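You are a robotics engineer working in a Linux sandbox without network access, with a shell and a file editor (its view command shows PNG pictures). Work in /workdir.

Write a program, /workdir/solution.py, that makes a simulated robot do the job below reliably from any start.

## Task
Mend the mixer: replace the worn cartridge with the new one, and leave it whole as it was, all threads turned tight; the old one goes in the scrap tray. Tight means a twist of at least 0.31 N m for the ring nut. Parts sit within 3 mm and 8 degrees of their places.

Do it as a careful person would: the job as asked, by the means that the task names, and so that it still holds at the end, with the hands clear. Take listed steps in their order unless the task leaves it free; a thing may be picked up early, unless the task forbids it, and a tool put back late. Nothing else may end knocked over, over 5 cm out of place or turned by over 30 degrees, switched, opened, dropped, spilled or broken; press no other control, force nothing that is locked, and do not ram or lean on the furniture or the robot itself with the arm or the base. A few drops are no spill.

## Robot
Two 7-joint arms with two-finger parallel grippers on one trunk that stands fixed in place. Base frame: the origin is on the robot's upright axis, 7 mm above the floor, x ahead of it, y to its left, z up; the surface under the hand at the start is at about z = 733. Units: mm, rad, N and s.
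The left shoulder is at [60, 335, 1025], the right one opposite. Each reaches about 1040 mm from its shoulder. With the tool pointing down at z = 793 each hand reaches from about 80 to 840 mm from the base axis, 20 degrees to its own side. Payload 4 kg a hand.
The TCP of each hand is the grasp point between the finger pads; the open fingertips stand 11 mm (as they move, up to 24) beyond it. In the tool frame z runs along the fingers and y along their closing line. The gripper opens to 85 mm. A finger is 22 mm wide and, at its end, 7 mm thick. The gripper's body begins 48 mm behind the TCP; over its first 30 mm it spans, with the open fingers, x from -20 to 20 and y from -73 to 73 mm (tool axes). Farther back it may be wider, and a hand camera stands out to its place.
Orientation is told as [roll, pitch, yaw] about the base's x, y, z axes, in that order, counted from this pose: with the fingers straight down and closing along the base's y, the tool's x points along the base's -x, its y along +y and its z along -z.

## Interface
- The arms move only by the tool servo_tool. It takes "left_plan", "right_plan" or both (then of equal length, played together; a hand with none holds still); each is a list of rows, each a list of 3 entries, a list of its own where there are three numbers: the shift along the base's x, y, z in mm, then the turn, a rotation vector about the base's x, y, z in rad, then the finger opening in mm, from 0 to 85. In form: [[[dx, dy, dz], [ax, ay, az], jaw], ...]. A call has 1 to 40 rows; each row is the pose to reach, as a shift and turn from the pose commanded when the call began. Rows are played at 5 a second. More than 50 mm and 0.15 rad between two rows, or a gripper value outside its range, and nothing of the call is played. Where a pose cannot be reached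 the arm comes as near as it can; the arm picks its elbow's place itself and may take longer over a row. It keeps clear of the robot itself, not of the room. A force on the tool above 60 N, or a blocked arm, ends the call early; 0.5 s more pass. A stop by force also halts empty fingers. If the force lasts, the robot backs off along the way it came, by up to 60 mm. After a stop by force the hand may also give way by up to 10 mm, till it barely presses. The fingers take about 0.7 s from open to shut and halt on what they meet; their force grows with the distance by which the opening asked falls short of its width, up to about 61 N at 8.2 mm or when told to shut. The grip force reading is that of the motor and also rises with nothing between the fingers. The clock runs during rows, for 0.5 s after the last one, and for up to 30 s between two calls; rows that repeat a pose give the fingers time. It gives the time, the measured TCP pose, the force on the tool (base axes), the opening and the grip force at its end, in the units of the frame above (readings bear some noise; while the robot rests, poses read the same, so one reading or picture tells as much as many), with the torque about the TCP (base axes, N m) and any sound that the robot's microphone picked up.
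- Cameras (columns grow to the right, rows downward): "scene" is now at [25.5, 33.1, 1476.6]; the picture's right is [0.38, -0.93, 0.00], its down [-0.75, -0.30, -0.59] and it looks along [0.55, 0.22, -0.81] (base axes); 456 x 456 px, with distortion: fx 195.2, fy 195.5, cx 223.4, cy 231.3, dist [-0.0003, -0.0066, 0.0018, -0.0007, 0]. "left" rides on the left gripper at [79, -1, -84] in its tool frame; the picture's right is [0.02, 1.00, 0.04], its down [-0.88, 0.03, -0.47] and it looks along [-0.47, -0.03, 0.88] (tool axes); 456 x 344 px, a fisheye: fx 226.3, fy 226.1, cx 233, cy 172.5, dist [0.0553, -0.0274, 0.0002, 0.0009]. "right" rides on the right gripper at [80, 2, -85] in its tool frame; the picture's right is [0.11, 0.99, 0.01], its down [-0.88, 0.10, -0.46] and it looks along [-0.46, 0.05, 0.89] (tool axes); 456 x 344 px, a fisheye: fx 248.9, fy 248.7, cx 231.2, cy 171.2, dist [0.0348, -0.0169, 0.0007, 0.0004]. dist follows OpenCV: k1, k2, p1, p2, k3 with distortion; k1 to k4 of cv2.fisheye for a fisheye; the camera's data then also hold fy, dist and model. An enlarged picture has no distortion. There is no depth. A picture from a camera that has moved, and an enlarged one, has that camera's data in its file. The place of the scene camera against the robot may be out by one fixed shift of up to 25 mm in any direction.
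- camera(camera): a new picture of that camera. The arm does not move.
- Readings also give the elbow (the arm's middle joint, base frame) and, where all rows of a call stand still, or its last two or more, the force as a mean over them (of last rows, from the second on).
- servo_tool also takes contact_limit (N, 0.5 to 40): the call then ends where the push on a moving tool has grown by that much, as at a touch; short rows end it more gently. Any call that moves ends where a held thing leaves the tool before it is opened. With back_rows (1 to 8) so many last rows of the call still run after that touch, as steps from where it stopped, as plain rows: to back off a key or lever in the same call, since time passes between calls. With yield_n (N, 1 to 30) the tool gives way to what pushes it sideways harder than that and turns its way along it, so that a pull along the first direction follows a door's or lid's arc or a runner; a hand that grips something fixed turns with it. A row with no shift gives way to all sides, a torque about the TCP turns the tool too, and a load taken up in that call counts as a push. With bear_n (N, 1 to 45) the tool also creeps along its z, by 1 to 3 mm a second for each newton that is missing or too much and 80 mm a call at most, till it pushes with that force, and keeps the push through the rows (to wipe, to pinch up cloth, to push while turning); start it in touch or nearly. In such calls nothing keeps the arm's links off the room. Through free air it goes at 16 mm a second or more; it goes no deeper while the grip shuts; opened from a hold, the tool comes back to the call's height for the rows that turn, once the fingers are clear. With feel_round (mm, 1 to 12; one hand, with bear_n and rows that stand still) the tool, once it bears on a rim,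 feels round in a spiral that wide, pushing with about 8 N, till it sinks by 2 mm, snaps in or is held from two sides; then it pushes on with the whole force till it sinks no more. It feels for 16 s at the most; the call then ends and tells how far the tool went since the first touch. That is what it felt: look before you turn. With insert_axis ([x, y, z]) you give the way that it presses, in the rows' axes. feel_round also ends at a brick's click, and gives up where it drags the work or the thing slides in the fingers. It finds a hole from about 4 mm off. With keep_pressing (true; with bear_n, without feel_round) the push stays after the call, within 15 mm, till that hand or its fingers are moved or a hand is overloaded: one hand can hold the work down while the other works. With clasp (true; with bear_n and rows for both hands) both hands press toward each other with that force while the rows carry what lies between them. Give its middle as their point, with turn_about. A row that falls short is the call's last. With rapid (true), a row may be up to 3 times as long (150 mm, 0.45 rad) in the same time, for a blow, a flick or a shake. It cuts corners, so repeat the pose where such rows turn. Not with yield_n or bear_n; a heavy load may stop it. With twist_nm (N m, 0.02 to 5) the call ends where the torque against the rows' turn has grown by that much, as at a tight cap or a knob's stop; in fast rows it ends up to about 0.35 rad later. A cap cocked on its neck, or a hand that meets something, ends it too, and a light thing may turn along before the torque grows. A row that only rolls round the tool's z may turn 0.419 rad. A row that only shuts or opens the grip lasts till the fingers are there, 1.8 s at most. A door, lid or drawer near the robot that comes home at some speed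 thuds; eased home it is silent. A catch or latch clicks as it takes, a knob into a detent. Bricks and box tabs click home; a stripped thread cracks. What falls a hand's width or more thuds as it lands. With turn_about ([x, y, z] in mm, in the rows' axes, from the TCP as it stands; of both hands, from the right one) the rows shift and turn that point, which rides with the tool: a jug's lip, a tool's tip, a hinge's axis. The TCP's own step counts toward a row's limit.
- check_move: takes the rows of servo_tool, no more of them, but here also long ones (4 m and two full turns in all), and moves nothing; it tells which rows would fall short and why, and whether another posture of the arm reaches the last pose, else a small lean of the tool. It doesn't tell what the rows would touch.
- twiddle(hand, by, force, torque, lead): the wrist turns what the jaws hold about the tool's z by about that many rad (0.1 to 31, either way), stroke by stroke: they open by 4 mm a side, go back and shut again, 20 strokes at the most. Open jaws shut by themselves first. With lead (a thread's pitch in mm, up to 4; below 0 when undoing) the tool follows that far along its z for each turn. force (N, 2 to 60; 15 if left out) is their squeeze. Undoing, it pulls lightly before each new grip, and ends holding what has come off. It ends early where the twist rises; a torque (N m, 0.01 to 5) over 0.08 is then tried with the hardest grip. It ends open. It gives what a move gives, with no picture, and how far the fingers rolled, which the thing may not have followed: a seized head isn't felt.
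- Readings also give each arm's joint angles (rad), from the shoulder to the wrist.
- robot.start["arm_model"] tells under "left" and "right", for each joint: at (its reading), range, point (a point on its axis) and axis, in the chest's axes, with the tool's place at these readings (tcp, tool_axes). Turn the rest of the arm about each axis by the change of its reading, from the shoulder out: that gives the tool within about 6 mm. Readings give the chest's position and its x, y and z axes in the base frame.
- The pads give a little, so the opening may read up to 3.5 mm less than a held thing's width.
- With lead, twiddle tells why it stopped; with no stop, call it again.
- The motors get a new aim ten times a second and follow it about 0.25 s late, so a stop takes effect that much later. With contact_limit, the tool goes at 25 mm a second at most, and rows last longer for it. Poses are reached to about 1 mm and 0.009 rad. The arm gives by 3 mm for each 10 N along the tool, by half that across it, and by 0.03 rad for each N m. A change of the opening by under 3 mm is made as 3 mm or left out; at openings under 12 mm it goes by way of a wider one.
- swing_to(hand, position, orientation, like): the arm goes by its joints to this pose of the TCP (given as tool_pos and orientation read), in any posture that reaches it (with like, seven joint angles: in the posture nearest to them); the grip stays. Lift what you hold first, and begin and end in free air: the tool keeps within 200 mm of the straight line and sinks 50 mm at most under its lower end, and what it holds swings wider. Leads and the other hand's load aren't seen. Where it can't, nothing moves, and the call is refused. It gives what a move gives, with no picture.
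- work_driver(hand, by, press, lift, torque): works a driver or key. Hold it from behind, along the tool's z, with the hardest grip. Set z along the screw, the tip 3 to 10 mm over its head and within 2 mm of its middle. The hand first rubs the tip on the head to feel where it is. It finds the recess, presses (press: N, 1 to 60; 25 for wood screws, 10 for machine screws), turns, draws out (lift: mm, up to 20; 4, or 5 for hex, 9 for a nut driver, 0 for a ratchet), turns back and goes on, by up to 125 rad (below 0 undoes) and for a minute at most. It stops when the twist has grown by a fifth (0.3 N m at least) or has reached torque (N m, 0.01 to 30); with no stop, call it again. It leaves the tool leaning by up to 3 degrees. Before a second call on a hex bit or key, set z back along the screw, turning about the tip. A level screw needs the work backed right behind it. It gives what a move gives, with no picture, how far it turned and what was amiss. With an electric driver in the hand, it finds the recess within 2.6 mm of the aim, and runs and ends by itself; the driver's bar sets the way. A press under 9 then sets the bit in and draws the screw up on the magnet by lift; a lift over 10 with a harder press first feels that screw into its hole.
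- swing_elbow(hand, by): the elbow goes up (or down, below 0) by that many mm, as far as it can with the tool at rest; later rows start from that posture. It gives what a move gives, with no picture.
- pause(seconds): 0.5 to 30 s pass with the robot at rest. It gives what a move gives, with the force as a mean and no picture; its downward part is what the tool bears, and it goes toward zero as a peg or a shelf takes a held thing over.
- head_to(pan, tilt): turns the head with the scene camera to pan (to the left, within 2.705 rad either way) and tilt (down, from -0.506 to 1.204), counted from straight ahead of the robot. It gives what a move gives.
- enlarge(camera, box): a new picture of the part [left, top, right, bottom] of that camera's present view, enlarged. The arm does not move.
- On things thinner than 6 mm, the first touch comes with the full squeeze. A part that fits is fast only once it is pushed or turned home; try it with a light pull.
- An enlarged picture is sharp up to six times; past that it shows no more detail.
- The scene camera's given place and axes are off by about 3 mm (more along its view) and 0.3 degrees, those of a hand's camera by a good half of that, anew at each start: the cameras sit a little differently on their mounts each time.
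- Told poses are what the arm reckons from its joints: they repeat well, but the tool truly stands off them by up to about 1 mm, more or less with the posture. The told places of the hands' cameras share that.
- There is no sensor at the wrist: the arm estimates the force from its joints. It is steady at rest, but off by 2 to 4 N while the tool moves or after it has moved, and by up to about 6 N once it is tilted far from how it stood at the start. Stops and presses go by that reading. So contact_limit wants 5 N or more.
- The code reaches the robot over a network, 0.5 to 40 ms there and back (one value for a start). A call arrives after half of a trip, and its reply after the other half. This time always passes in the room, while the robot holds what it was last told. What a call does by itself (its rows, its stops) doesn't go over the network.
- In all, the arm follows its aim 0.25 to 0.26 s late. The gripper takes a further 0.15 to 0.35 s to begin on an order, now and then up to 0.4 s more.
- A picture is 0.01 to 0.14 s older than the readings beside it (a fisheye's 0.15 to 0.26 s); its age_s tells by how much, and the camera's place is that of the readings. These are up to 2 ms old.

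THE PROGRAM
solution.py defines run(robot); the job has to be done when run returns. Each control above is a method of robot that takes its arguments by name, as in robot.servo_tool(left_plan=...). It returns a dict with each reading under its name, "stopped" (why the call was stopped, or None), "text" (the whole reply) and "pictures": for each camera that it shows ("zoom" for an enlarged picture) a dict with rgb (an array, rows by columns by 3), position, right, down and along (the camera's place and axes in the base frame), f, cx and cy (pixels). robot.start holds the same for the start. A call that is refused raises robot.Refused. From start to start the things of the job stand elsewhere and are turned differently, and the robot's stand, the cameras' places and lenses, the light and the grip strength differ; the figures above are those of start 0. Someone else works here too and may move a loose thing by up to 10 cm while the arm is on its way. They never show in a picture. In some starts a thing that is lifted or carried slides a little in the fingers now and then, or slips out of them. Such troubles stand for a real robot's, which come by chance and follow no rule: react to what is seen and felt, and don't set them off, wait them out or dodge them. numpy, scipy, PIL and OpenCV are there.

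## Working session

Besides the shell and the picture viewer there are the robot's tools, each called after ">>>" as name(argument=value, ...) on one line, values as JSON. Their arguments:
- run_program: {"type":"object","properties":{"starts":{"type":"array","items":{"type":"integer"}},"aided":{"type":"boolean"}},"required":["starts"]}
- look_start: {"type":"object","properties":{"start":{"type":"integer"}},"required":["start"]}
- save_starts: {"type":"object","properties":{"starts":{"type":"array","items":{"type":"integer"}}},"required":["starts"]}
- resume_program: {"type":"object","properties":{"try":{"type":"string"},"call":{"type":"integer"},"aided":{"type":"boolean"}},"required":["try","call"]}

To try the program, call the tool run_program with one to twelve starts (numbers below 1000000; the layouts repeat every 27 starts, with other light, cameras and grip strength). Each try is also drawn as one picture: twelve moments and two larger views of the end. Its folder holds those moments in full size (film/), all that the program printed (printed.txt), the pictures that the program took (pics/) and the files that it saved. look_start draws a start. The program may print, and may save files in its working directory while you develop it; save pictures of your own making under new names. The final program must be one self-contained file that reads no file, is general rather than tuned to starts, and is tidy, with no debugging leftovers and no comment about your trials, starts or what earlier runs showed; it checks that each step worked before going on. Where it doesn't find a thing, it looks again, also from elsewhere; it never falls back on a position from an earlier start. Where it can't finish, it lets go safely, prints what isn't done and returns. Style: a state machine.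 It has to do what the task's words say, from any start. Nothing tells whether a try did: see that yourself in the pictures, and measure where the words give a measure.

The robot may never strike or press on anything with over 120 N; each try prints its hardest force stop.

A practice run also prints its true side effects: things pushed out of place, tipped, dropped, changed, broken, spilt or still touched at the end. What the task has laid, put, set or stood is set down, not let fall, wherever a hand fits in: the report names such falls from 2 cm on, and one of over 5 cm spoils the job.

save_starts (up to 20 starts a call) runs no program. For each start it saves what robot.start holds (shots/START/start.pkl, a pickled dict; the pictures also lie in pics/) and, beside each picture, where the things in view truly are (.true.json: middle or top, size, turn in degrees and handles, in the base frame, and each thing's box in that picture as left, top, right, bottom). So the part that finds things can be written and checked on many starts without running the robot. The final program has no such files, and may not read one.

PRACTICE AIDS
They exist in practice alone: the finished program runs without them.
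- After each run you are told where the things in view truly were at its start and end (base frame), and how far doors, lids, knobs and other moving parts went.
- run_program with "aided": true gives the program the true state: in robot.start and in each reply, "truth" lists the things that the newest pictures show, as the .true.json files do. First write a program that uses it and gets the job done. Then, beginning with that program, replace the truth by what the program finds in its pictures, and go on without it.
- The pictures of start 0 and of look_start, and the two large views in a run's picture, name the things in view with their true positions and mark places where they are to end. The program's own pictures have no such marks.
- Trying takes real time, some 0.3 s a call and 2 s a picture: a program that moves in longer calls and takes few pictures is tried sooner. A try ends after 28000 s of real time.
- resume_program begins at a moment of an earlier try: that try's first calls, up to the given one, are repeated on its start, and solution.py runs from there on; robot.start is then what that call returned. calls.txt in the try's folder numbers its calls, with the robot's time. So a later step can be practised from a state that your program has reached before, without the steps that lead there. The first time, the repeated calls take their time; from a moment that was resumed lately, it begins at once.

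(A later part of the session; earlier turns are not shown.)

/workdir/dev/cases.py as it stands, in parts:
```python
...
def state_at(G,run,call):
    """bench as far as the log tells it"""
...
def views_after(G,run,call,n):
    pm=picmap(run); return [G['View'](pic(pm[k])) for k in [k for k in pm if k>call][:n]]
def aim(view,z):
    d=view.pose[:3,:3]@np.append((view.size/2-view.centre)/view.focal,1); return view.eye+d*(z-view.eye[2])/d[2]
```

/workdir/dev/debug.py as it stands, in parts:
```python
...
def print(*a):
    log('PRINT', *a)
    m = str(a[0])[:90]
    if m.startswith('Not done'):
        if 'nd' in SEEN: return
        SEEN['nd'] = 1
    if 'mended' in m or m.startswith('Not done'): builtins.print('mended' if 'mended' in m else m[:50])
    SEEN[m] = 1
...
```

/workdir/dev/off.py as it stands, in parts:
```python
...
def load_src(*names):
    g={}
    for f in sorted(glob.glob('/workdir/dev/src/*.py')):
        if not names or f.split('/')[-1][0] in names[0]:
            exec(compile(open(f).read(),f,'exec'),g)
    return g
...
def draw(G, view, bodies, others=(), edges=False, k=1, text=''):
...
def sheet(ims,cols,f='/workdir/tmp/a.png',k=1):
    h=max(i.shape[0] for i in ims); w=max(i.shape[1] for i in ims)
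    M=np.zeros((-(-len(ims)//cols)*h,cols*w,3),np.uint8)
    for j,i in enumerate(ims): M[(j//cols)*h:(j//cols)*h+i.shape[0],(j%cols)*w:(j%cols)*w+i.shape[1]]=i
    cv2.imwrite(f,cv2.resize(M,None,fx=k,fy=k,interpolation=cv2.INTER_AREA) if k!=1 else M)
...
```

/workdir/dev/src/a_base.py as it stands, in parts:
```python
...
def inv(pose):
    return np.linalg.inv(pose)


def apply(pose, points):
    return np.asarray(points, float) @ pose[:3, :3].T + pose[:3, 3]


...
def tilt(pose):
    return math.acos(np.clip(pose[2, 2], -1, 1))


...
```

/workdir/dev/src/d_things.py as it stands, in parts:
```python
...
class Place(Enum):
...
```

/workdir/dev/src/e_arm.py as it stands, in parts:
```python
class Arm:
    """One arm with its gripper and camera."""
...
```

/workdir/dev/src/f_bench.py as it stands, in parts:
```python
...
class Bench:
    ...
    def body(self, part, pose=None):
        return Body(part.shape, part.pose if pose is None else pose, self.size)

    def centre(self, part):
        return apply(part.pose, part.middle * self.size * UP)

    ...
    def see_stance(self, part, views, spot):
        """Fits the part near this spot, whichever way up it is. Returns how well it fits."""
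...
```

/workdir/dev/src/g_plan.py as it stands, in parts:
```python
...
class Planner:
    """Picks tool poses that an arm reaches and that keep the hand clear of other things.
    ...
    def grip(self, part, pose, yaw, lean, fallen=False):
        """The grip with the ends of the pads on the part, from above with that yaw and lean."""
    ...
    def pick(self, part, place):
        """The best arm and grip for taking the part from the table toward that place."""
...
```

```bash
cd /workdir && cat dev/src/b_view.py dev/src/c_solid.py; cat dev/debug.py dev/drop.py; cat dev/off.py dev/cases.py
```

```text
# ---------------------------------------------------------------- pictures

class View:
    """A picture with its camera's place and lens."""

    BINS = 12

    def __init__(self, picture, correction=np.eye(4), screens=()):
        self.rgb = np.asarray(picture["rgb"], np.float32)
        self.size = np.array(self.rgb.shape[1::-1])
        axes = np.column_stack([picture[key] for key in ("right", "down", "along")])
        self.pose = frame(axes, picture["position"]) @ correction
        self.focal = np.array([picture["f"], picture.get("fy", picture["f"])])
        self.centre = np.array([picture["cx"], picture["cy"]])
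        self.dist, self.fisheye = picture.get("dist"), picture.get("model") == "fisheye"
        self.screens = list(screens)        # bodies that ride with the camera and hide things

    @property
    def eye(self):
        return self.pose[:3, 3]

    def project(self, points, pose=None):
        x, y, z = np.moveaxis(apply(inv(self.pose if pose is None else pose), points), -1, 0)
        k = self.dist
        if self.fisheye:
            r = np.hypot(x, y) + 1e-9
            t = np.minimum(np.arctan2(r, z), 1.4)
            gain = t * (1 + k[0] * t**2 + k[1] * t**4 + k[2] * t**6 + k[3] * t**8) / r
            u, v = x * gain, y * gain
        else:
            u, v = x / np.maximum(z, 1), y / np.maximum(z, 1)
            if k is not None:
                r2 = np.minimum(u * u + v * v, 4)
                gain = 1 + k[0] * r2 + k[1] * r2**2 + k[4] * r2**3 + 2 * k[2] * v + 2 * k[3] * u
                u, v = u * gain + k[3] * r2, v * gain + k[2] * r2
        return np.stack([u, v], -1) * self.focal + self.centre

    def on_level(self, pixels, z):
        """Where the rays through these pixels of a wide view meet the level z."""
        flat = np.ascontiguousarray((pixels - self.centre) / self.focal)
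        flat = cv2.fisheye.undistortPoints(flat[None], np.eye(3), np.array(self.dist, float))[0]
        rays = np.column_stack([flat, np.ones(len(flat))]) @ self.pose[:3, :3].T
        return self.eye + rays * ((z - self.eye[2]) / np.minimum(rays[:, 2:], -0.01))

    def shows(self, pixels, border=3):
        return np.all((pixels >= border) & (pixels < self.size - 1 - border), -1)

    def lookup(self, pixels):
        """Row and column indices of the nearest pixels."""
        index = np.clip(np.rint(pixels), 0, self.size - 1).astype(int)
        return index[..., 1], index[..., 0]

    def pixels_per_mm(self, point):
        return self.focal[0] / norm(point - self.eye)

    def sample(self, mask, points):
        """Which points are in view and fall on the mask."""
        pixels = self.project(points)
        return mask[self.lookup(pixels)] & self.shows(pixels)

    def cover(self, bodies=()):
        """Mask of the pixels that the hand and these bodies take up."""
        mask = np.zeros(self.rgb.shape[:2], np.uint8)
        for body in [*self.screens, *bodies]:
            for piece in body.pieces():
                pixels = np.rint(self.project(piece.skin())).astype(np.int32)
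                cv2.fillConvexPoly(mask, cv2.convexHull(pixels), 1)
        return ndimage.binary_dilation(mask, iterations=2)

    @cached_property
    def tones(self):
        """Red, green and blue as shares of the table's colour, which fills most of a wide view."""
        smooth = cv2.GaussianBlur(self.rgb, (0, 0), 1.0) + 3
        width, height = self.size
        middle = smooth[:height // 2, width // 5:-width // 5].reshape(-1, 3)
        table = np.median(middle[middle.sum(1) > 0.7 * np.median(middle.sum(1))], 0)
        return np.moveaxis(smooth / table, -1, 0)

    @cached_property
    def bare(self):
        """Mask of the bare table: the largest stretch of its colour that no edge crosses."""
        plain = (self.tones.min(0) > 0.5) & (self.tones.max(0) < 1.2 * self.tones.min(0))
        place, _, nearest = self.edges
        plain[self.lookup(place[np.unique(nearest)])] = False
        label, _ = ndimage.label(ndimage.distance_transform_edt(plain) > 7)
        largest = np.argmax(np.bincount(label.ravel(), minlength=2)[1:]) + 1
        return ndimage.distance_transform_edt(label != largest) < 7

    @cached_property
    def edges(self):
        """Sub-pixel place and weight of the edge pixels, and per direction the nearest one."""
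        red, green, blue = np.moveaxis(self.rgb, -1, 0)
        planes = [cv2.GaussianBlur((red + green + blue) / 3, (0, 0), 1.3),
                  cv2.GaussianBlur((red - green) / 2.5, (0, 0), 1.8),
                  cv2.GaussianBlur((red + green - 2 * blue) / 4.5, (0, 0), 1.8)]
        gx = np.array([cv2.Sobel(plane, -1, 1, 0, scale=1 / 8) for plane in planes])
        gy = np.array([cv2.Sobel(plane, -1, 0, 1, scale=1 / 8) for plane in planes])
        xx, yy, xy = (gx * gx).sum(0), (gy * gy).sum(0), (gx * gy).sum(0)
        strength, angle = np.sqrt(xx + yy), 0.5 * np.arctan2(2 * xy, xx - yy)
        normal = np.dstack([np.cos(angle), np.sin(angle)])
        pixels = np.dstack(np.meshgrid(*map(np.arange, self.size))).astype(np.float32)
        ahead, behind = (cv2.remap(strength, pixels + side * normal, None, cv2.INTER_LINEAR)
                         for side in (1, -1))
        floor = max(2.6 * np.median(strength), 0.6)
        ridge = (strength > floor) & (strength >= ahead) & (strength > behind)
        _, label, stats, _ = cv2.connectedComponentsWithStats(ridge.astype(np.uint8))
        ridge &= stats[label, cv2.CC_STAT_AREA] >= 8
        offset = 0.5 * (ahead - behind) / np.maximum(2 * strength - ahead - behind, 1e-6)
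        place = pixels + normal * np.clip(offset, -0.5, 0.5)[..., None]
        nearest = []
        for k in range(self.BINS):
            alike = ridge & (np.abs(np.sin(angle - k * math.pi / self.BINS)) < 0.33)
            alike[0, 0] = True
            _, rank = cv2.distanceTransformWithLabels(
                (~alike).astype(np.uint8), cv2.DIST_L2, 5, labelType=cv2.DIST_LABEL_PIXEL)
            nearest.append(np.flatnonzero(alike).astype(np.int32)[rank - 1])
        weight = np.clip(strength / (4 * floor), 0.4, 1)
        return place.reshape(-1, 2), weight.ravel(), np.array(nearest)

    def match(self, pixels, normals):
        """The way from each pixel to the nearest edge with that normal, and the edge's weight."""
        place, weight, nearest = self.edges
        angle = np.arctan2(normals[..., 1], normals[..., 0])
        direction = np.rint(angle * self.BINS / math.pi).astype(int) % self.BINS
        index = nearest[(direction, *self.lookup(pixels))]
        return place[index] - pixels, weight[index] * self.shows(pixels)


# ---------------------------------------------------------------- shapes

class Lathe:
    """A solid of revolution about z, given by its (radius, height) section.

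    The section's last corner lies on the axis or deep inside, and shows no rim.
    """

    CELL, PAD = 0.125, 2.0

    def __init__(self, *section):
        self.section = np.array(section, float)

    @cached_property
    def field(self):
        low = self.section.min(0) - self.PAD
        cells = np.ceil((self.section.max(0) + self.PAD - low) / self.CELL).astype(int)
        corners = self.section - [self.PAD, 0] * (self.section[:, :1] == 0)
        inside = np.zeros(cells[::-1], np.uint8)
        cv2.fillPoly(inside, [np.rint((corners - low) / self.CELL).astype(np.int32)], 1)
        signed = ndimage.distance_transform_edt(1 - inside) - ndimage.distance_transform_edt(inside)
        return low, signed.T * self.CELL

    def distance(self, points):
        low, signed = self.field
        r = (np.hypot(points[..., 0], points[..., 1]) - low[0]) / self.CELL
        z = (points[..., 2] - low[1]) / self.CELL
        i, j = np.clip(r, 0, signed.shape[0] - 1), np.clip(z, 0, signed.shape[1] - 1)
        beyond = np.hypot(r - i, z - j) * self.CELL
        return signed[(i + 0.5).astype(int), (j + 0.5).astype(int)] + beyond

    def edges(self, eye):
        """Points and tangents of the rims, and of the side lines as they appear from the eye."""
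        for r, z in filter(first, self.section[:-1]):
            points = circle(r, z, int(12 + 2 * r))
            yield points, np.cross(UP, points) / r
        for (r0, z0), (r1, z1) in zip(self.section, self.section[1:]):
            if z1 - z0 > 3 and np.hypot(*eye[:2]) > r0 + 1:
                half = math.acos(r0 / np.hypot(*eye[:2]))
                for angle in math.atan2(eye[1], eye[0]) + np.array([-half, half]):
                    out = np.array([math.cos(angle), math.sin(angle), 0])
                    yield line(r0 * out + z0 * UP, r1 * out + z1 * UP)


class Prism:
    """A convex outline (anticlockwise) drawn out from low to high along one axis."""

    def __init__(self, outline, low, high, axis=2, sharp=True):
        self.outline, self.low, self.high = np.array(outline, float), low, high
        self.axes = np.roll(np.eye(3), 2 - axis, 0)
        self.sharp = sharp

    def distance(self, points):
        u, v, w = np.moveaxis(points @ self.axes.T, -1, 0)
        result = np.maximum(self.low - w, w - self.high)
        for a, b in zip(self.outline, np.roll(self.outline, -1, 0)):
            along = unit(b - a)
            result = np.maximum(result, (u - a[0]) * along[1] - (v - a[1]) * along[0])
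        return result

    def edges(self, eye):
        following = np.roll(self.outline, -1, 0)
        (du, dv), (u, v) = (following - self.outline).T, (self.axes[:2] @ eye - self.outline).T
        facing = u * dv > v * du
        for a, b, grazed in zip(self.outline, following, facing != np.roll(facing, 1)):
            for w in (self.low, self.high):
                yield line(np.append(a, w) @ self.axes, np.append(b, w) @ self.axes)
            if self.sharp or grazed:
                yield line(np.append(a, self.low) @ self.axes, np.append(a, self.high) @ self.axes)


class Spot:
    """A round mark on a level face."""

    def __init__(self, x, y, z, radius):
        self.centre, self.radius = np.array([x, y, z]), radius

    def distance(self, points):
        return norm(points - self.centre)

    def edges(self, eye):
        rim = circle(1, 0, 20)
        yield self.centre + self.radius * rim, np.cross(UP, rim)


def line(a, b):
    count = max(int(1.8 * math.sqrt(norm(b - a)) - 1), 0)
    points = a + np.outer((np.arange(count) + 0.5) / max(count, 1), b - a)
    return points, np.tile(unit(b - a), (count, 1))


def box(x, y, z):
    return Prism([(x[0], y[0]), (x[1], y[0]), (x[1], y[1]), (x[0], y[1])], *z)


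def bar(x, y, z, radius):
    """A box whose edges along x are rounded."""
    rim = circle(radius, 0, 12)[:, :2]
    centres = np.where(rim > 0, np.array([y[1], z[1]]) - radius, np.array([y[0], z[0]]) + radius)
    return Prism(centres + rim, *x, axis=0, sharp=False)


class Body:
    """A shape (a list of the pieces above) at a pose and a size."""

    def __init__(self, shape, pose, size=1.0):
        self.shape, self.pose, self.size = shape, pose, size

    def moved(self, motion):
        return Body(self.shape, motion @ self.pose, self.size)

    def pieces(self):
        return [Body([piece], self.pose, self.size) for piece in self.shape]

    def distance(self, points):
        local = apply(inv(self.pose), points) / self.size
        return np.min([piece.distance(local) for piece in self.shape], 0) * self.size

    def edges(self, eye):
        eye = apply(inv(self.pose), eye) / self.size
        points, tangents = zip(*(edge for piece in self.shape for edge in piece.edges(eye)))
        return (apply(self.pose, np.concatenate(points) * self.size),
                np.concatenate(tangents) @ self.pose[:3, :3].T)

    def skin(self):
        return self.edges(self.pose[:3, 3])[0]


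def in_sight(points, eye, bodies):
    """Which points can be seen from the eye, by marching along their rays."""
    rays, length = unit(eye - points), norm(eye - points)
    gone, seen = np.full(len(points), 0.7), np.ones(len(points), bool)
    live = np.arange(len(points))
    while len(live) and bodies:
        at = points[live] + rays[live] * gone[live, None]
        free = np.min([body.distance(at) for body in bodies], 0)
        seen[live] = free > -0.2
        gone[live] += np.maximum(free, 0.7 + 0.04 * gone[live])
        live = live[seen[live] & (gone[live] < length[live])]
    return seen


# ---------------------------------------------------------------- fitting shapes to pictures

class Outline:
    """The edges that some bodies show in some views, as one rigid thing with its own frame."""

    def __init__(self, views, bodies, pose, others=()):
        self.pose, self.samples = pose, []
        for view in views:
            points, tangents = map(np.concatenate, zip(*(b.edges(view.eye) for b in bodies)))
            keep = view.shows(view.project(points))
            keep[keep] = in_sight(points[keep], view.eye, [*bodies, *others, *view.screens])
            points, tangents = points[keep], tangents[keep]
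            along = view.project(points + 0.1 * tangents) - view.project(points)
            scale = view.pixels_per_mm(points)
            keep = norm(along) > 0.025 * scale
            if keep.any():
                self.samples.append((view, apply(inv(pose), points[keep]),
                                     unit(along[keep] @ [[0, -1], [1, 0]]), np.median(scale)))
        self.count = sum(len(sample[1]) for sample in self.samples)

    def support(self, tolerance=0.5, moves=np.eye(4)[None]):
        """For each move in the own frame, the share of the outline that lies on picture edges."""
        total = np.zeros(len(moves))
        poses = self.pose @ moves
        for view, points, normals, scale in self.samples:
            moved = points @ poses[:, :3, :3].transpose(0, 2, 1) + poses[:, None, :3, 3]
            pixels = view.project(moved)
            way, weight = view.match(pixels, np.broadcast_to(normals, pixels.shape))
            near = 1 - (norm(way) / max(tolerance * scale, 1.8))**2
            total += (np.sqrt(weight) * np.maximum(near, 0)).sum(1)
        return total / max(self.count, 30)

    def best_move(self, tolerance, moves):
        """The highest support among these moves, and the move that has it."""
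        supports = np.concatenate([self.support(tolerance, batch) for batch
                                   in np.array_split(moves, len(moves) // 100 + 1)])
        return supports.max(), moves[supports.argmax()]

    def settle(self, spread, tolerances, prior):
        """Least-squares shift and turn onto the edges, drawn gently toward the prior."""
        step = np.zeros(6)
        for tolerance in tolerances:
            matrix, vector = np.eye(6), (prior - step) / np.maximum(spread, 1e-9)
            for view, points, normals, scale in self.samples:
                local = apply(step_pose(step), points)
                pixels = view.project(apply(self.pose, local))
                way, weight = view.match(pixels, normals)
                limit = max(tolerance * scale, 2.0)
                weight = weight * (np.maximum(1 - (norm(way) / limit)**2, 0) / limit)**2
                motions = ([np.broadcast_to(axis, local.shape) for axis in np.eye(3)]
                           + [np.cross(axis, local - step[:3]) for axis in np.eye(3)])
                nudged = view.project(apply(self.pose, local + 1e-3 * np.array(motions)))
                slope = ((nudged - pixels) * normals).sum(-1) * 1e3 * spread[:, None]
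                matrix += (slope * weight) @ slope.T
                vector += (slope * weight) @ (way * normals).sum(-1)
            step += np.linalg.solve(matrix, vector) * spread
        return step


def step_pose(step):
    return shift(*step[:3]) @ turn(*step[3:])


def moves(x=(0,), y=(0,), z=(0,), pitch=(0,), yaw=(0,)):
    """Every combination of these shifts and turns, as poses."""
    values = grid(x, y, z, pitch, yaw)
    poses = np.tile(np.eye(4), (len(values), 1, 1))
    poses[:, :3, :3] = Rotation.from_euler("yz", values[:, 3:]).as_matrix()
    poses[:, :3, 3] = values[:, :3]
    return poses


def sightwise(view, pivot, reach):
    """Moves within this reach: close together across the line of sight, wide apart along it."""
    poses = moves(around(reach, 1.2), around(reach, 1.2), around(min(reach, 12), 4))
    eye = apply(inv(pivot), view.eye)
    poses[:, :2, 3] += poses[:, 2:3, 3] * eye[:2] / eye[2]
    return poses


class Fit:
    """The motion that lays some bodies onto the edges in the views, and how well it does.

    It starts from the best of the moves in search. The spread tells how far each of the
    three shifts and three turns may then be off; 0 fixes it. Both count in the pivot's frame.
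    """

    def __init__(self, views, bodies, pivot, spread, search=None, catch=1.5, others=()):
        def outline_at(pose):
            return Outline(views, [body.moved(pose @ inv(pivot)) for body in bodies], pose, others)

        outline, gone = outline_at(pivot), np.zeros(6)
        if search is not None:
            outline = outline_at(pivot @ outline.best_move(catch, search)[1])
        for tolerances in (np.geomspace(catch, 0.8, 8), np.geomspace(0.8, 0.4, 5)):
            step = outline.settle(np.array(spread, float), tolerances, -gone)
            outline, gone = outline_at(outline.pose @ step_pose(step)), gone + step
        self.motion, self.support = outline.pose @ inv(pivot), outline.support()[0]


def likelier(expected, other):
    """Of two fits the expected one, unless the other is clearly better."""
    return other if other.support > expected.support + 0.04 else expected


def best_turn(views, body, others=(), tolerance=0.6):
    """The body's pose, turned about its axis to where its unround pieces fit the views best."""
    def evidence(pose):
        round_piece, *rest = Body(body.shape, pose, body.size).pieces()
        outline = Outline(views, rest, pose, [round_piece, *others])
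        support, nudge = outline.best_move(tolerance, nudges)
        return support * max(outline.count, 30) - 0.3 * outline.count, pose @ nudge

    nudges = moves(yaw=around(0.1, 0.01))
    turns = [body.pose @ turn(z=angle) for angle in np.arange(0, math.tau, 0.2)]
    return max(map(evidence, turns), key=first)[1]




# ======== development only ========
import builtins, pickle, time, traceback, sys
np.set_printoptions(precision=2, suppress=True, linewidth=200)
def log(*a):
    with open('log.txt', 'a') as f: builtins.print(*a, file=f)
def print(*a):
    log('PRINT', *a)
    m = str(a[0])[:90]
    if m.startswith('Not done'):
        if 'nd' in SEEN: return
        SEEN['nd'] = 1
    if 'mended' in m or m.startswith('Not done'): builtins.print('mended' if 'mended' in m else m[:50])
    SEEN[m] = 1
SEEN = {}
class Spy:
    def __init__(s, robot): s._r = robot; s.start = robot.start; s.Refused = robot.Refused; s.n = 0; s.t = 0
    def __getattr__(s, name):
        def call(**kw):
            s.n += 1
            r = getattr(s._r, name)(**kw)
            side = kw.get('hand') or ('left' if 'left_plan' in kw else 'right')
            if name in ('servo_tool', 'swing_to', 'swing_elbow', 'pause'):
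                s.t = r['time_s']
                plan = kw.get(side + '_plan')
                opts = {k: v for k, v in kw.items() if k in ('contact_limit', 'twist_nm', 'bear_n', 'feel_round')}
                extra = {k: str(v)[:90] for k, v in r.items() if not k.startswith(('left_', 'right_', 'chest', 'head', 'stopped')) and 'joints allow' not in k and k not in ('text', 'pictures', 'truth', 'time_s')}
                f = lambda v, n=1: ' '.join(f'{x:.{n}f}' for x in v)
                log(f' #{s.n} {name[:5]} {side[0]} t{s.t}', f'{len(plan)}x[{f(plan[-1][0])}|{f(plan[-1][1], 2)}|{plan[-1][2]:.0f}]' if plan else '', opts or '', '->', f(r[side + '_tool_pos']), '|', f(r[side + '_orientation'], 3), 'F', f(r[side + '_wrist_force']), 'Tz', r[side + '_torque'][2], 'gap', r[side + '_finger_gap'], 'q', f(r[side + '_joint angles']), ('STOP ' + r['stopped'][:60]) if r['stopped'] else '', extra or '')
            elif name == 'check_move':
                if 'short' in r['text']: log(f' #{s.n} check', r['text'])
            else: log(f' #{s.n}', name)
            for x in r.get('truth') or []:
                if 'centre' in x:
                    key = (x['centre'], x['yaw'], x['tilt'], x['foot_top_z'])
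                    if SEEN.get(x['name']) != key: SEEN[x['name']] = key; log('      T', x['name'], *key)
            return r
        return call
VIEWS = []
_view = View.__init__
def _vinit(s, picture, *a, **k):
    _view(s, picture, *a, **k); s.n = SPY.n
View.__init__ = _vinit
_fit = Fit.__init__
def _finit(s, views, bodies, pivot, spread, search=None, catch=1.5, others=()):
    t = time.process_time(); _fit(s, views, bodies, pivot, spread, search, catch, others)
    if sys._getframe(1).f_code.co_name in ('attempt', '<genexpr>'): return
    who = sys._getframe(1).f_code.co_name; d = inv(pivot) @ s.motion @ pivot
    log(f'    fit {who} sup {s.support:.2f} d', d[:3, 3], 'deg', np.degrees(turn_between(np.eye(4), d)), 'at', (s.motion @ bodies[0].pose)[:3, 3], f'yaw {math.degrees(heading(s.motion @ bodies[0].pose)):.1f} cpu {time.process_time() - t:.1f}')
    v = views[-1]
    if not hasattr(v, 'im'): v.im = (255 * (v.rgb[..., ::-1] / 255) ** 0.7).astype(np.uint8).copy()
    for _, P, n, sc in Outline([v], [b.moved(s.motion) for b in bodies], np.eye(4), others).samples:
        uv = v.project(P); way, w = v.match(uv, n)
        for p, d in zip(uv, norm(way)):
            cv2.circle(v.im, tuple(np.rint(p * 8).astype(int).tolist()), 8, (0, 255, 0) if d < max(1.5, 0.35 * sc) else (0, 0, 255), -1, cv2.LINE_AA, 3)
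    v.k = getattr(v, 'k', 0) + 1
    cv2.putText(v.im, f'{v.n} {who} {s.support:.2f}', (3, 14 + 14 * v.k), 0, 0.45, (255, 0, 255), 1)
    cv2.imwrite(f'fit_{v.n:03d}.jpg', v.im)
Fit.__init__ = _finit
def _wrap(name):
    f = getattr(Repair, name)
    def g(s):
        log(f'== {name} {s.part.name if s.errands else ""} call {SPY.n} t {SPY.t} cpu {time.process_time():.0f} size {s.bench.size:.4f} level {s.bench.level:.1f}')
        return f(s)
    setattr(Repair, name, g)
for _s in State:
    if _s is not State.END: _wrap(_s.name.lower())
def run(robot):
    global SPY
    SPY = Spy(robot); t = time.time()
    try: Repair(SPY).run()
    except Exception: log(traceback.format_exc()); builtins.print(traceback.format_exc()[-500:])
    log('real', time.time() - t, 'cpu', time.process_time())

# ==== dev only: let parts fall on purpose, to practise the recovery ====
import random
DROPPED = {}
def _drop_wrap(name):
    f = getattr(Repair, name)
    def g(s):
        rng = DROPPED.setdefault('rng', random.Random(int(s.bench.level * 1e4) + SEED))
        part, arm = s.part, s.arm
        if part.name not in DROPPED and part.name.split()[-1] in WHICH:
            DROPPED[part.name] = 1
            if name == 'park': goal = shift(z=25) @ s.planner.parking(arm, s.grip, part, s.home) @ s.grip
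            else: goal = shift(z=part.lift) @ s.destination() @ s.grip
            c = s.planner.route(arm, goal)
            a, b = c[0], c[1]
            arm.move(a)
            if name == 'fit':
                for x in c[1:-2]: arm.move(x)
                a, b = c[-2], c[-3]
            d = rng.uniform(*DIST)
            p = between(a, b, min(d / max(apart(a, b)[0], 1), 1))
            arm.move(p); log('DROP', part.name, round(d))
            arm.set_jaw(85); arm.set_jaw(85); log('DROPPED', part.name); arm.move(shift(z=30) @ arm.aim); arm.jaw = 0; arm.gap = 0
            s.feel_load()
        return f(s)
    setattr(Repair, name, g)
for _n in ('park', 'scrap', 'fit'): _drop_wrap(_n)
_inspect, _give_up, _init = Repair.inspect, Repair.give_up, Repair.__init__
def _i(s): _inspect(s); return State.PICK_UP
def _g(s):
    _give_up(s); log('PRINT Setback in LOST: LOST'); s.part.place = Place.UNKNOWN
    return s.errand_done()
def _n(s, r): _init(s, r); del s.errands[6:]; s.SETBACKS = 8
Repair.inspect, Repair.give_up, Repair.__init__ = _i, _g, _n
"""offline helpers"""
import glob, json, pickle, sys, time
def load_src(*names):
    g={}
    for f in sorted(glob.glob('/workdir/dev/src/*.py')):
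        if not names or f.split('/')[-1][0] in names[0]:
            exec(compile(open(f).read(),f,'exec'),g)
    return g
import numpy as np, cv2
np.set_printoptions(precision=2,suppress=True,linewidth=160)
def pic(f):
    f=glob.glob(f)[0]
    z={k:(np.array(v) if isinstance(v,list) else v) for k,v in json.load(open(f[:-4]+'.json')).items()}; z['rgb']=cv2.imread(f)[...,::-1]; return z
def draw(G, view, bodies, others=(), edges=False, k=1, text=''):
    im=(255*(view.rgb[...,::-1]/255)**0.65).astype(np.uint8).copy()
    if edges:
        place,w,near=view.edges
        for p in place[np.unique(near)]: im[int(round(min(p[1],im.shape[0]-1))),int(round(min(p[0],im.shape[1]-1)))]=(255,255,0)
    im=cv2.resize(im,None,fx=k,fy=k,interpolation=cv2.INTER_CUBIC)
    if bodies:
      for v,P,n,sc in G['Outline']([view],bodies,np.eye(4),others).samples:
        uv=v.project(P); way,w=v.match(uv,n)
        for p,d in zip(uv,np.linalg.norm(way,axis=1)):
            cv2.circle(im,tuple(np.rint(((p+.5)*k-.5)*8).astype(int)),9,(0,255,0) if d<max(1.5,0.35*sc) else (0,0,255),-1,cv2.LINE_AA,3)
    if text: cv2.putText(im,text,(3,14),0,0.45,(0,0,0),3); cv2.putText(im,text,(3,14),0,0.45,(0,255,255),1)
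    return im
def sheet(ims,cols,f='/workdir/tmp/a.png',k=1):
    h=max(i.shape[0] for i in ims); w=max(i.shape[1] for i in ims)
    M=np.zeros((-(-len(ims)//cols)*h,cols*w,3),np.uint8)
    for j,i in enumerate(ims): M[(j//cols)*h:(j//cols)*h+i.shape[0],(j%cols)*w:(j%cols)*w+i.shape[1]]=i
    cv2.imwrite(f,cv2.resize(M,None,fx=k,fy=k,interpolation=cv2.INTER_AREA) if k!=1 else M)
def refine(G, cases, make, p, sig, rounds=(1.2,0.9,0.7,0.5,0.4,0.4), show=True):
    """cases: dicts(views, key, pose, size, spread, others); make(p,key)->build. Joint fit of shape numbers p and the poses."""
    from scipy.spatial import cKDTree
    names=[k for k in p if sig.get(k,1)>0]; p0=dict(p); S=np.array([sig.get(k,1) for k in names])
    for c in cases: c.setdefault('gone',np.zeros(7))
    for tol in rounds:
        N=len(names)+7*len(cases); H=np.eye(N); b=np.zeros(N); b[:len(names)]=np.array([p0[k]-p[k] for k in names])/S
        for i,c in enumerate(cases):
            sp=np.append(c['spread'],np.zeros(7-len(c['spread']))); o=len(names)+7*i
            b[o:o+7]=-c['gone']/np.maximum(sp,1e-9)
            B=make(p,c['key'])(c['pose'],c['size'])
            Bs=[make({**p,k:p[k]+0.01},c['key'])(c['pose'],c['size']) for k in names]
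            for v,P,n,sc in G['Outline'](c['views'],B,c['pose'],c.get('others',())).samples:
                W=G['apply'](c['pose'],P); uv=v.project(W); way,w=v.match(uv,n); t=max(tol*sc,2)
                w=w*np.maximum(1-(np.linalg.norm(way,axis=1)/t)**2,0)**2/t**2*4
                J=np.zeros((N,len(P)))
                for j,Bk in enumerate(Bs):
                    Q=np.concatenate([x.edges(v.eye)[0] for x in Bk]); d,ix=cKDTree(Q).query(W)
                    J[j]=((v.project(Q[ix])-uv)*n).sum(1)/0.01*S[j]*(d<0.05)
                for j in range(7):
                    st=np.zeros(7); st[j]=1e-4
                    J[o+j]=((v.project(G['apply'](c['pose']@G['step_pose'](st[:6]),P*(1+st[6])))-uv)*n).sum(1)*1e4*sp[j]
                H+=(J*w)@J.T; b+=(J*w)@(way*n).sum(1)
        x=np.linalg.solve(H,b)
        for j,k in enumerate(names): p[k]+=x[j]*S[j]
        for i,c in enumerate(cases):
            st=x[len(names)+7*i:][:7]*np.append(c['spread'],np.zeros(7-len(c['spread'])))
            c['pose']=c['pose']@G['step_pose'](st[:6]); c['size']*=1+st[6]; c['gone']=c['gone']+st
    sd=np.sqrt(np.diag(np.linalg.inv(H)))[:len(names)]*S
    if show: print({k:(round(float(p[k]),2),round(float(s),2)) for k,s in zip(names,sd)})
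    return p
import sys,re; sys.path.insert(0,'/workdir/dev')
from off import *; from picmap import picmap
ATTR={'lever':'lever','stop ring':'ring','dome cover':'dome','ring nut':'nut','worn cartridge':'worn','new cartridge':'new'}
def state_at(G,run,call):
    """bench as far as the log tells it"""
    b=G['Bench'](); T={}
    for l in open(f'/workdir/runs/{run}/log.txt'):
        m=re.match(r' +fit see_mixer.* at \[(.*?)\] yaw (\S+)',l)
        if m: b.mixer=G['upright'](list(map(float,m.group(1).split())),np.radians(float(m.group(2))))
        m=re.match(r' +T scrap tray \[(.*?)\] (\S+)',l)
        if m: T=(list(map(float,m.group(1).split(','))),float(m.group(2)))
        m=re.match(r'== (\w+) (.*) call (\d+).*size (\S+) level (\S+)',l)
        if m:
            b.size,b.level=float(m.group(4)),float(m.group(5)); part=getattr(b,ATTR[m.group(2)])
            if m.group(1)=='lift': part.place=G['Place'].UNKNOWN
            if m.group(1)=='let_go': part.place=G['Place'].MIXER
            if int(m.group(3))>=call: break
    if T: b.tray=G['Body'](G['tray_shape'](142,110),G['upright']((*T[0][:2],b.level),np.radians(T[1])))
    return b,part
def views_after(G,run,call,n):
    pm=picmap(run); return [G['View'](pic(pm[k])) for k in [k for k in pm if k>call][:n]]
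def aim(view,z):
    d=view.pose[:3,:3]@np.append((view.size/2-view.centre)/view.focal,1); return view.eye+d*(z-view.eye[2])/d[2]
```

```bash
cd /workdir && cat seg.py; python seg.py 027_start54 370 392 | cut -c1-200; grep -m3 "T mixer\b" runs/027_start54/log.txt | head; grep " T " runs/027_start54/log.txt | awk '{print $2,$3,$4}' | sed 's/\[.*//' | sort | uniq -c
```

```text
import sys,re
# seg.py run from to [part-initials for truth]
run,a,b=sys.argv[1],int(sys.argv[2]),int(sys.argv[3]); T=sys.argv[4] if len(sys.argv)>4 else None; n=0
for l in open(f'/workdir/runs/{run}/log.txt'):
    m=re.match(r' #(\d+)',l)
    if m: n=int(m.group(1))
    if not a<=n<=b or re.match(r' #\d+ (enlarge|camera)',l) and 'E' not in sys.argv: continue
    if l.startswith('      T') and not (T and T in l): continue
    l=re.sub(r"\{'stops so far': '\d+'\}|servo | cpu .*|stopped in |\(\w+ hand\)",'',l.rstrip()); l=re.sub(r' +',' ',l).replace('-0.00 ','0 ').replace('0.00 ','0 ')
    if 'Q' not in sys.argv: l=re.sub(r' q( -?\d\.\d){7}','',l)
    print(l[:175])
 #370 l t699.2 2x[0.0 0.0 0.0|0 0 0.00|0] -> 617.7 381.0 953.2 | 0.002 0.002 1.669 F -1.3 -1.0 -0.8 Tz -0.03 gap 0.0
 #371 l t700.7 2x[0.0 0.0 0.0|0 0 0.00|39] -> 617.7 381.0 953.2 | 0.002 0.002 1.669 F -1.3 -1.1 -0.9 Tz -0.03 gap 38.8
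== find worn cartridge call 371 t 700.7
 #373 l t702.6 7x[0.0 0.0 116.1|0 0 0.00|85] -> 617.3 381.0 1069.2 | 0.003 0.002 1.669 F 0.3 -0.6 -0.3 Tz -0.04 gap 85.2
 #374 l t703.5 2x[0.2 0.2 0.2|0 0 -0.08|85] -> 617.8 381.1 1069.4 | 0.002 0.002 1.595 F 0.3 -0.7 -1.6 Tz -0.06 gap 85.2
== inspect worn cartridge call 376 t 703.5
 #378 l t712.6 5x[-50.8 -9.5 0.0|0 0 0.29|85] -> 567.1 371.4 1070.1 | -0.004 0.002 1.878 F 0.3 0.2 -0.1 Tz -0.02 gap 85.2
 #379 l t715.2 10x[-0.1 0.2 -215.5|0 0 0.00|85] -> 567.5 372.3 853.4 | 0.000 0.000 1.887 F 0.1 -0.4 -0.6 Tz 0.11 gap 85.2
 #382 l t718.9 16x[-4.3 29.1 0.4|0 0 1.40|85] -> 562.8 401.5 854.8 | 0.000 -0.003 -2.999 F 1.2 -0.9 -1.8 Tz 0.03 gap 85.2
 #383 l t722.6 16x[-4.2 29.0 -0.3|0 0 1.40|85] -> 558.8 430.1 854.3 | 0.005 -0.002 -1.602 F 0.0 -1.2 -2.3 Tz -0.02 gap 85.2
== pick_up worn cartridge call 384 t 722.6
PRINT Setback in PICK_UP: no hand gets at the worn cartridge
== recover worn cartridge call 384 t 722.6
 #385 l t732.2 2x[0.0 0.0 0.0|0 0 0.00|85] -> 558.9 430.1 854.3 | 0.005 -0.002 -1.604 F 0.1 -1.2 -2.3 Tz -0.03 gap 85.2
 #386 l t733.7 5x[-0.1 0.0 46.0|0 0 0.00|85] -> 558.4 430.2 900.4 | 0.005 -0.002 -1.604 F 1.1 -0.4 -1.1 Tz -0.12 gap 85.2
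== find worn cartridge call 386 t 733.7
 #388 l t735.9 8x[0.0 0.0 169.2|0 0 0.00|85] -> 558.4 430.1 1069.5 | 0.005 -0.002 -1.604 F 0.7 -0.9 -0.9 Tz 0.09 gap 85.2
 #389 l t737.4 5x[16.1 -53.8 0.0|0 0 0.19|85] -> 574.6 376.9 1069.2 | -0.002 0.000 -1.410 F 1.6 -1.1 -0.3 Tz 0.05 gap 85.2
== inspect worn cartridge call 391 t 737.4
      T mixer lever [646.0, 460.0, 868.0] -84.0 3 [850.0, 887.0]
      T mixer lever [646.0, 460.0, 908.0] -84.0 3 [890.0, 927.0]
      T mixer lever [646.0, 460.0, 908.0] -84.0 3 [890.0, 926.0]
     23 dome cover 
     21 mixer lever 
      6 new cartridge 
     27 ring nut 
      1 scrap tray 
     15 stop ring 
      1 tap leaflet 
      6 worn cartridge 
```

```bash
cd /workdir && cat slips.py | head -40; ls runs | sed 's/_.*//' | uniq -c | tr '\n' ' '; python slips.py 0{10..26} 2>&1 | tail -50 | cut -c1-200
```

```text
import re,glob,sys,collections
car=collections.Counter(); sl=collections.Counter()
for d in sorted(sum((glob.glob(f'runs/{r}*') for r in sys.argv[1:]),[])):
    try: L=open(d+'/log.txt').read().split('\n')
    except: continue
    out=''; held=False; t=0
    for l in L:
        m=re.match(r'== (\w+) (.*) call (\d+) t (\S+)',l)
        if m:
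            st,part=m.group(1),m.group(2)
            if st=='lift': held=True; t0=float(m.group(4)); car[part]+=1; out+=' '+part[0]+part.split()[-1][0]
            if st in('let_go','screw','snap','pick_up','take_off','find'): held=False
        m=re.match(r' #\d+ \w+ . t(\S+)',l)
        if m: t=float(m.group(1))
        if l.startswith('DROP'): held=False
        if held and ('left the tool' in l or re.search(r'gap 0\.\d ',l)): sl[part]+=1; held=False; out+=f'!OUT({t-t0:.0f}s)'
        m=re.match(r' +fit see_held sup (\S+) d \[(.*?)\] deg \[(.*?)\]',l)
        if m and float(m.group(1))>0.5:
            v=list(map(float,m.group(2).split())); a=list(map(float,m.group(3).split()))
            if abs(v[2])>2.5 or abs(a[1])>3: 
                s=f'~({v[2]:.0f},{a[1]:.0f}d)'
                if not out.endswith(s): out+=s
    print(d[5:],out)
print({k:(sl[k],car[k]) for k in car})
      1 002       1 003       1 004       1 005       1 006       1 007       1 008       1 009       1 010       1 011       1 012       9 014       1 015       1 016      12 017       1 018       1 019      12 020       1 021       1 022       1 023       6 024      12 026      12 027 014_start5 
014_start6 
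014_start7 
014_start8 
014_start9 
015_start8 
016_start9  ll sr dc rn wc nc rn dc sr ll
017_start0 
017_start1  ll sr dc rn wc
017_start10 
017_start11  ll sr dc rn wc
017_start12  ll sr dc rn~(3,0d) wc
017_start2  ll sr!OUT(6s) dc rn wc
017_start3 
017_start4  ll sr dc rn wc
017_start5  ll sr dc~(5,0d) rn wc
017_start6 
017_start7  ll sr dc~(3,0d) rn~(-3,0d) wc nc rn~(-5,2d) rn rn dc sr ll
017_start8  ll~(-1,4d) sr~(-4,-2d) dc rn wc
020_start0  ll sr dc rn wc nc rn dc sr ll
020_start1  ll sr dc rn wc wc~(-3,-0d) nc nc nc nc~(-3,-3d) nc nc nc!OUT(6s)
020_start10  ll sr dc rn wc nc rn dc sr ll
020_start11  ll sr dc rn wc nc rn dc sr ll
020_start12  ll sr dc rn wc nc rn dc sr ll
020_start13  ll sr dc rn wc~(-4,-0d) nc rn rn dc sr ll
020_start2  ll sr dc rn~(-3,1d) wc!OUT(6s)
020_start3  ll sr dc rn wc nc rn dc sr ll
020_start4  ll sr dc rn wc nc rn dc sr ll
020_start5  ll sr dc rn!OUT(5s) wc nc rn
020_start6  ll sr dc rn wc nc nc rn dc sr~(4,-3d)~(6,-2d) ll
020_start8  ll sr dc rn wc wc!OUT(4s) wc nc rn dc sr!OUT(4s) sr~(-3,-2d) ll
024_start0  ll sr
024_start1  ll sr dc rn wc wc wc nc nc nc rn~(-3,-0d) dc~(5,1d)~(6,2d) dc sr ll ll~(-0,3d)
024_start2  ll sr dc rn wc wc!OUT(61s) wc nc
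024_start3  ll sr dc rn wc
024_start4  ll sr dc rn wc
024_start6  ll sr~(-3,-2d) dc rn wc
026_start27  ll sr dc rn wc~(-3,1d) nc rn dc~(7,0d)~(7,1d) sr ll
026_start28  ll sr dc rn wc wc nc rn dc sr ll
026_start29  ll sr dc rn wc wc nc!OUT(1s) nc nc rn!OUT(2s) rn dc~(7,0d) sr ll
026_start30  ll sr dc rn wc nc nc nc nc
026_start31  ll sr dc rn wc nc rn dc sr ll
026_start32  ll sr dc rn wc wc nc rn dc sr ll
026_start33  ll sr dc rn!OUT(9s) wc nc nc!OUT(7s) nc!OUT(46s) nc!OUT(4s) nc!OUT(5s) nc!OUT(9s)
026_start35  ll sr dc rn wc~(-3,0d) wc nc rn dc sr ll
026_start37  ll sr dc rn wc nc rn dc sr ll
026_start38  ll sr dc rn wc nc rn dc sr ll
026_start39  ll!OUT(4s) sr dc rn wc
026_start40  ll sr dc rn wc wc nc rn dc~(3,0d) sr ll
{'lever': (1, 61), 'stop ring': (2, 61), 'dome cover': (0, 60), 'ring nut': (3, 64), 'worn cartridge': (3, 50), 'new cartridge': (7, 45)}
```

```bash
cd /workdir; cat ed.py; cat dev/t_insp.py
```

```text
import glob
def sub(letter, old, new, count=1):
    f=glob.glob(f'/workdir/dev/src/{letter}_*.py')[0]; s=open(f).read()
    assert s.count(old)>=1 and (count==0 or s.count(old)==count), (letter, s.count(old), old[:60])
    open(f,'w').write(s.replace(old,new))
def method(letter, name, new):
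    """Replace a whole method (4-space indent) by new text."""
    import re
    f=glob.glob(f'/workdir/dev/src/{letter}_*.py')[0]; s=open(f).read()
    m=re.search(r'^    def '+name+r'\(.*?\n(?=\n+(?:    (?:def|@|#)|\S|\Z))', s, re.S|re.M)
    assert m, name
    open(f,'w').write(s[:m.start()]+new.lstrip('\n')+s[m.end():] if new else s[:m.start()]+s[m.end()+1:])
from cases import *
from multiprocessing import Pool
G=load_src('abcdef'); globals().update(G)
def one(a):
    run,c,label=a; b,part=state_at(G,run,c); vs=views_after(G,run,c,2); spot=(aim(vs[0],b.level+12)+aim(vs[1],b.level+12))/2
    t=time.time(); rec=[]; import builtins
    def mx(*x,**k):
        if k.get('key') is first and len(x)==1:
            l=list(x[0]); rec.append(l); return builtins.max(l,**k)
        return builtins.max(*x,**k)
    G['max']=mx; s=b.see_stance(part,vs,spot); del G['max']
    rival=max([q for q,p in rec[0] if p[:3,2]@part.pose[:3,2]<0.7] or [0])
    cv2.imwrite(f'/workdir/tmp/i_{run[-1]}_{c}.png',np.hstack([draw(G,v,[b.body(part)]) for v in vs]))
    return f'{run[-2:]}@{c} {part.name[:4]} {label} -> {np.degrees(tilt(part.pose)):.0f} {s:.2f} {rival:.2f} h {b.centre(part)[2]-b.level:.0f} {time.time()-t:.0f}s'
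C=[(f'024_start{s}',c,l) for s,c,l in [(0,41,3),(0,70,'F'),(0,181,'F'),(1,40,180),(1,77,'?'),(1,107,180),(1,174,'?'),(1,207,90),(1,318,90),(1,568,'F?'),(2,40,0),(2,71,'F'),(2,101,0),(2,179,0),(2,208,90),(2,279,0),(2,394,'F'),(3,39,180),(3,71,180),(3,103,180),(3,173,166),(3,216,'F'),(3,236,'F?'),(4,38,180),(4,70,'F?'),(4,92,160),(4,121,0),(4,190,180),(4,220,'?'),(4,239,'F'),(6,40,0),(6,78,'F'),(6,108,0),(6,175,180),(6,205,80),(6,222,80)]]
if __name__=='__main__':
    with Pool(2) as p: print(' | '.join(p.map(one,C)))
```

```bash
cd /workdir && cat dev/picmap.py; ls runs/027_start54 | head -5; ls shots 2>/dev/null | head -30 | tr '\n' ' '; cat > dev/t_pick.py <<'E'
from cases import *
import pickle,os
G=load_src('abcdefg'); globals().update(G)
class R: 
    start=pickle.load(open('/workdir/shots/0/start.pkl','rb'))
    Refused=Exception
def load(run,c):
    b,part=state_at(G,run,c); f=f'/workdir/tmp/pose_{run}_{c}.pkl'
    vs=views_after(G,run,c,2)
    if not os.path.exists(f):
        spot=(aim(vs[0],b.level+12)+aim(vs[1],b.level+12))/2
        s=b.see_stance(part,vs,spot); pickle.dump((s,part.pose),open(f,'wb'))
    s,part.pose=pickle.load(open(f,'rb')); part.place=Place.TABLE
    return b,part,vs,s
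C=[('027_start54',376),('027_start54',531),('027_start55',995),('027_start62',590),('027_start64',1168),('027_start65',736),('027_start64',148),('027_start60',521),('027_start66',955),('027_start66',47),('027_start60',771)]
if __name__=='__main__':
    ims=[]
    for run,c in C:
        b,part,vs,s=load(run,c); P=Planner(b,[Arm(R,'left'),Arm(R,'right')])
        m=inv(b.mixer)
        try: arm,grip=P.pick(part,Place.MIXER); r=f'{arm.side} lean {math.pi-tilt(part.pose@grip):.2f} z {grip[2,2]:.2f}'
        except Setback as e: r='NONE'
        print(run[-2:],c,part.name[:4],f'{s:.2f}',b.centre(part).round(),'in mixer',apply(m,b.centre(part)).round(),'axis',part.pose[:3,2].round(1),r)
        ims.append(draw(G,vs[0],[b.body(part)],text=f'{run[-2:]} {c}'))
    sheet(ims,4,k=0.7)
E
cd dev && time python t_pick.py
```

```text
import glob,re
def picmap(run):
    """call number -> picture file"""
    calls=[int(m.group(1)) for l in open(f'/workdir/runs/{run}/log.txt') for m in [re.match(r' #(\d+) (enlarge|camera)',l)] if m]
    files=sorted((f for f in glob.glob(f'/workdir/runs/{run}/pics/*.png') if not f.split('/')[-1].startswith('000')),key=lambda f:int(f.split('/')[-1].split('_')[0]))
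    return dict(zip(calls,files))
calls.txt
film
film.png
fit_002.jpg
fit_004.jpg
0 1 10 11 12 13 2 2700 2701 2702 2703 2704 2705 2706 2707 2708 2709 2710 2711 2712 2713 3 30 36 4 5 5400 5402 5408 5410 54 376 worn 0.72 [559. 398. 750.] in mixer [ 21. -94.  20.] axis [-0.6  0.8  0. ] NONE
54 531 new  0.71 [777. 386. 747.] in mixer [ 56. 122.  17.] axis [ 0.9 -0.4 -0. ] left lean 0.00 z 0.00
55 995 new  0.62 [664.  31. 759.] in mixer [ 92. -33.  13.] axis [-1.   0.3  0. ] NONE
62 590 new  0.71 [658. 253. 752.] in mixer [-73. -74.  14.] axis [-0.6  0.8  0. ] NONE
64 1168 new  0.72 [593. 344. 760.] in mixer [ 10. -90.  19.] axis [-0.6  0.8  0. ] NONE
65 736 new  0.72 [657. -28. 755.] in mixer [108.  33.  16.] axis [-0. -1.  0.] left lean 0.00 z -0.00
64 148 stop 0.83 [613. 358. 746.] in mixer [ -4. -70.   5.] axis [-0. -0.  1.] left lean 0.15 z -0.99
60 521 ring 0.63 [ 566. -100.  757.] in mixer [-10. -65.  24.] axis [0.4 0.9 0. ] NONE
66 955 new  0.68 [697.  78. 751.] in mixer [117.  -4.  19.] axis [ 0.1 -1.   0. ] left lean 0.00 z -0.00
66 47 leve 0.62 [362. 268. 757.] in mixer [ -87. -330.   25.] axis [-0.8  0.5 -0. ] NONE
60 771 new  0.60 [ 730. -103.  762.] in mixer [11. 97. 28.] axis [ 0. -0.  1.] right lean 0.00 z -1.00
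real	0m46.021s
user	0m45.848s
sys	0m0.152s
```

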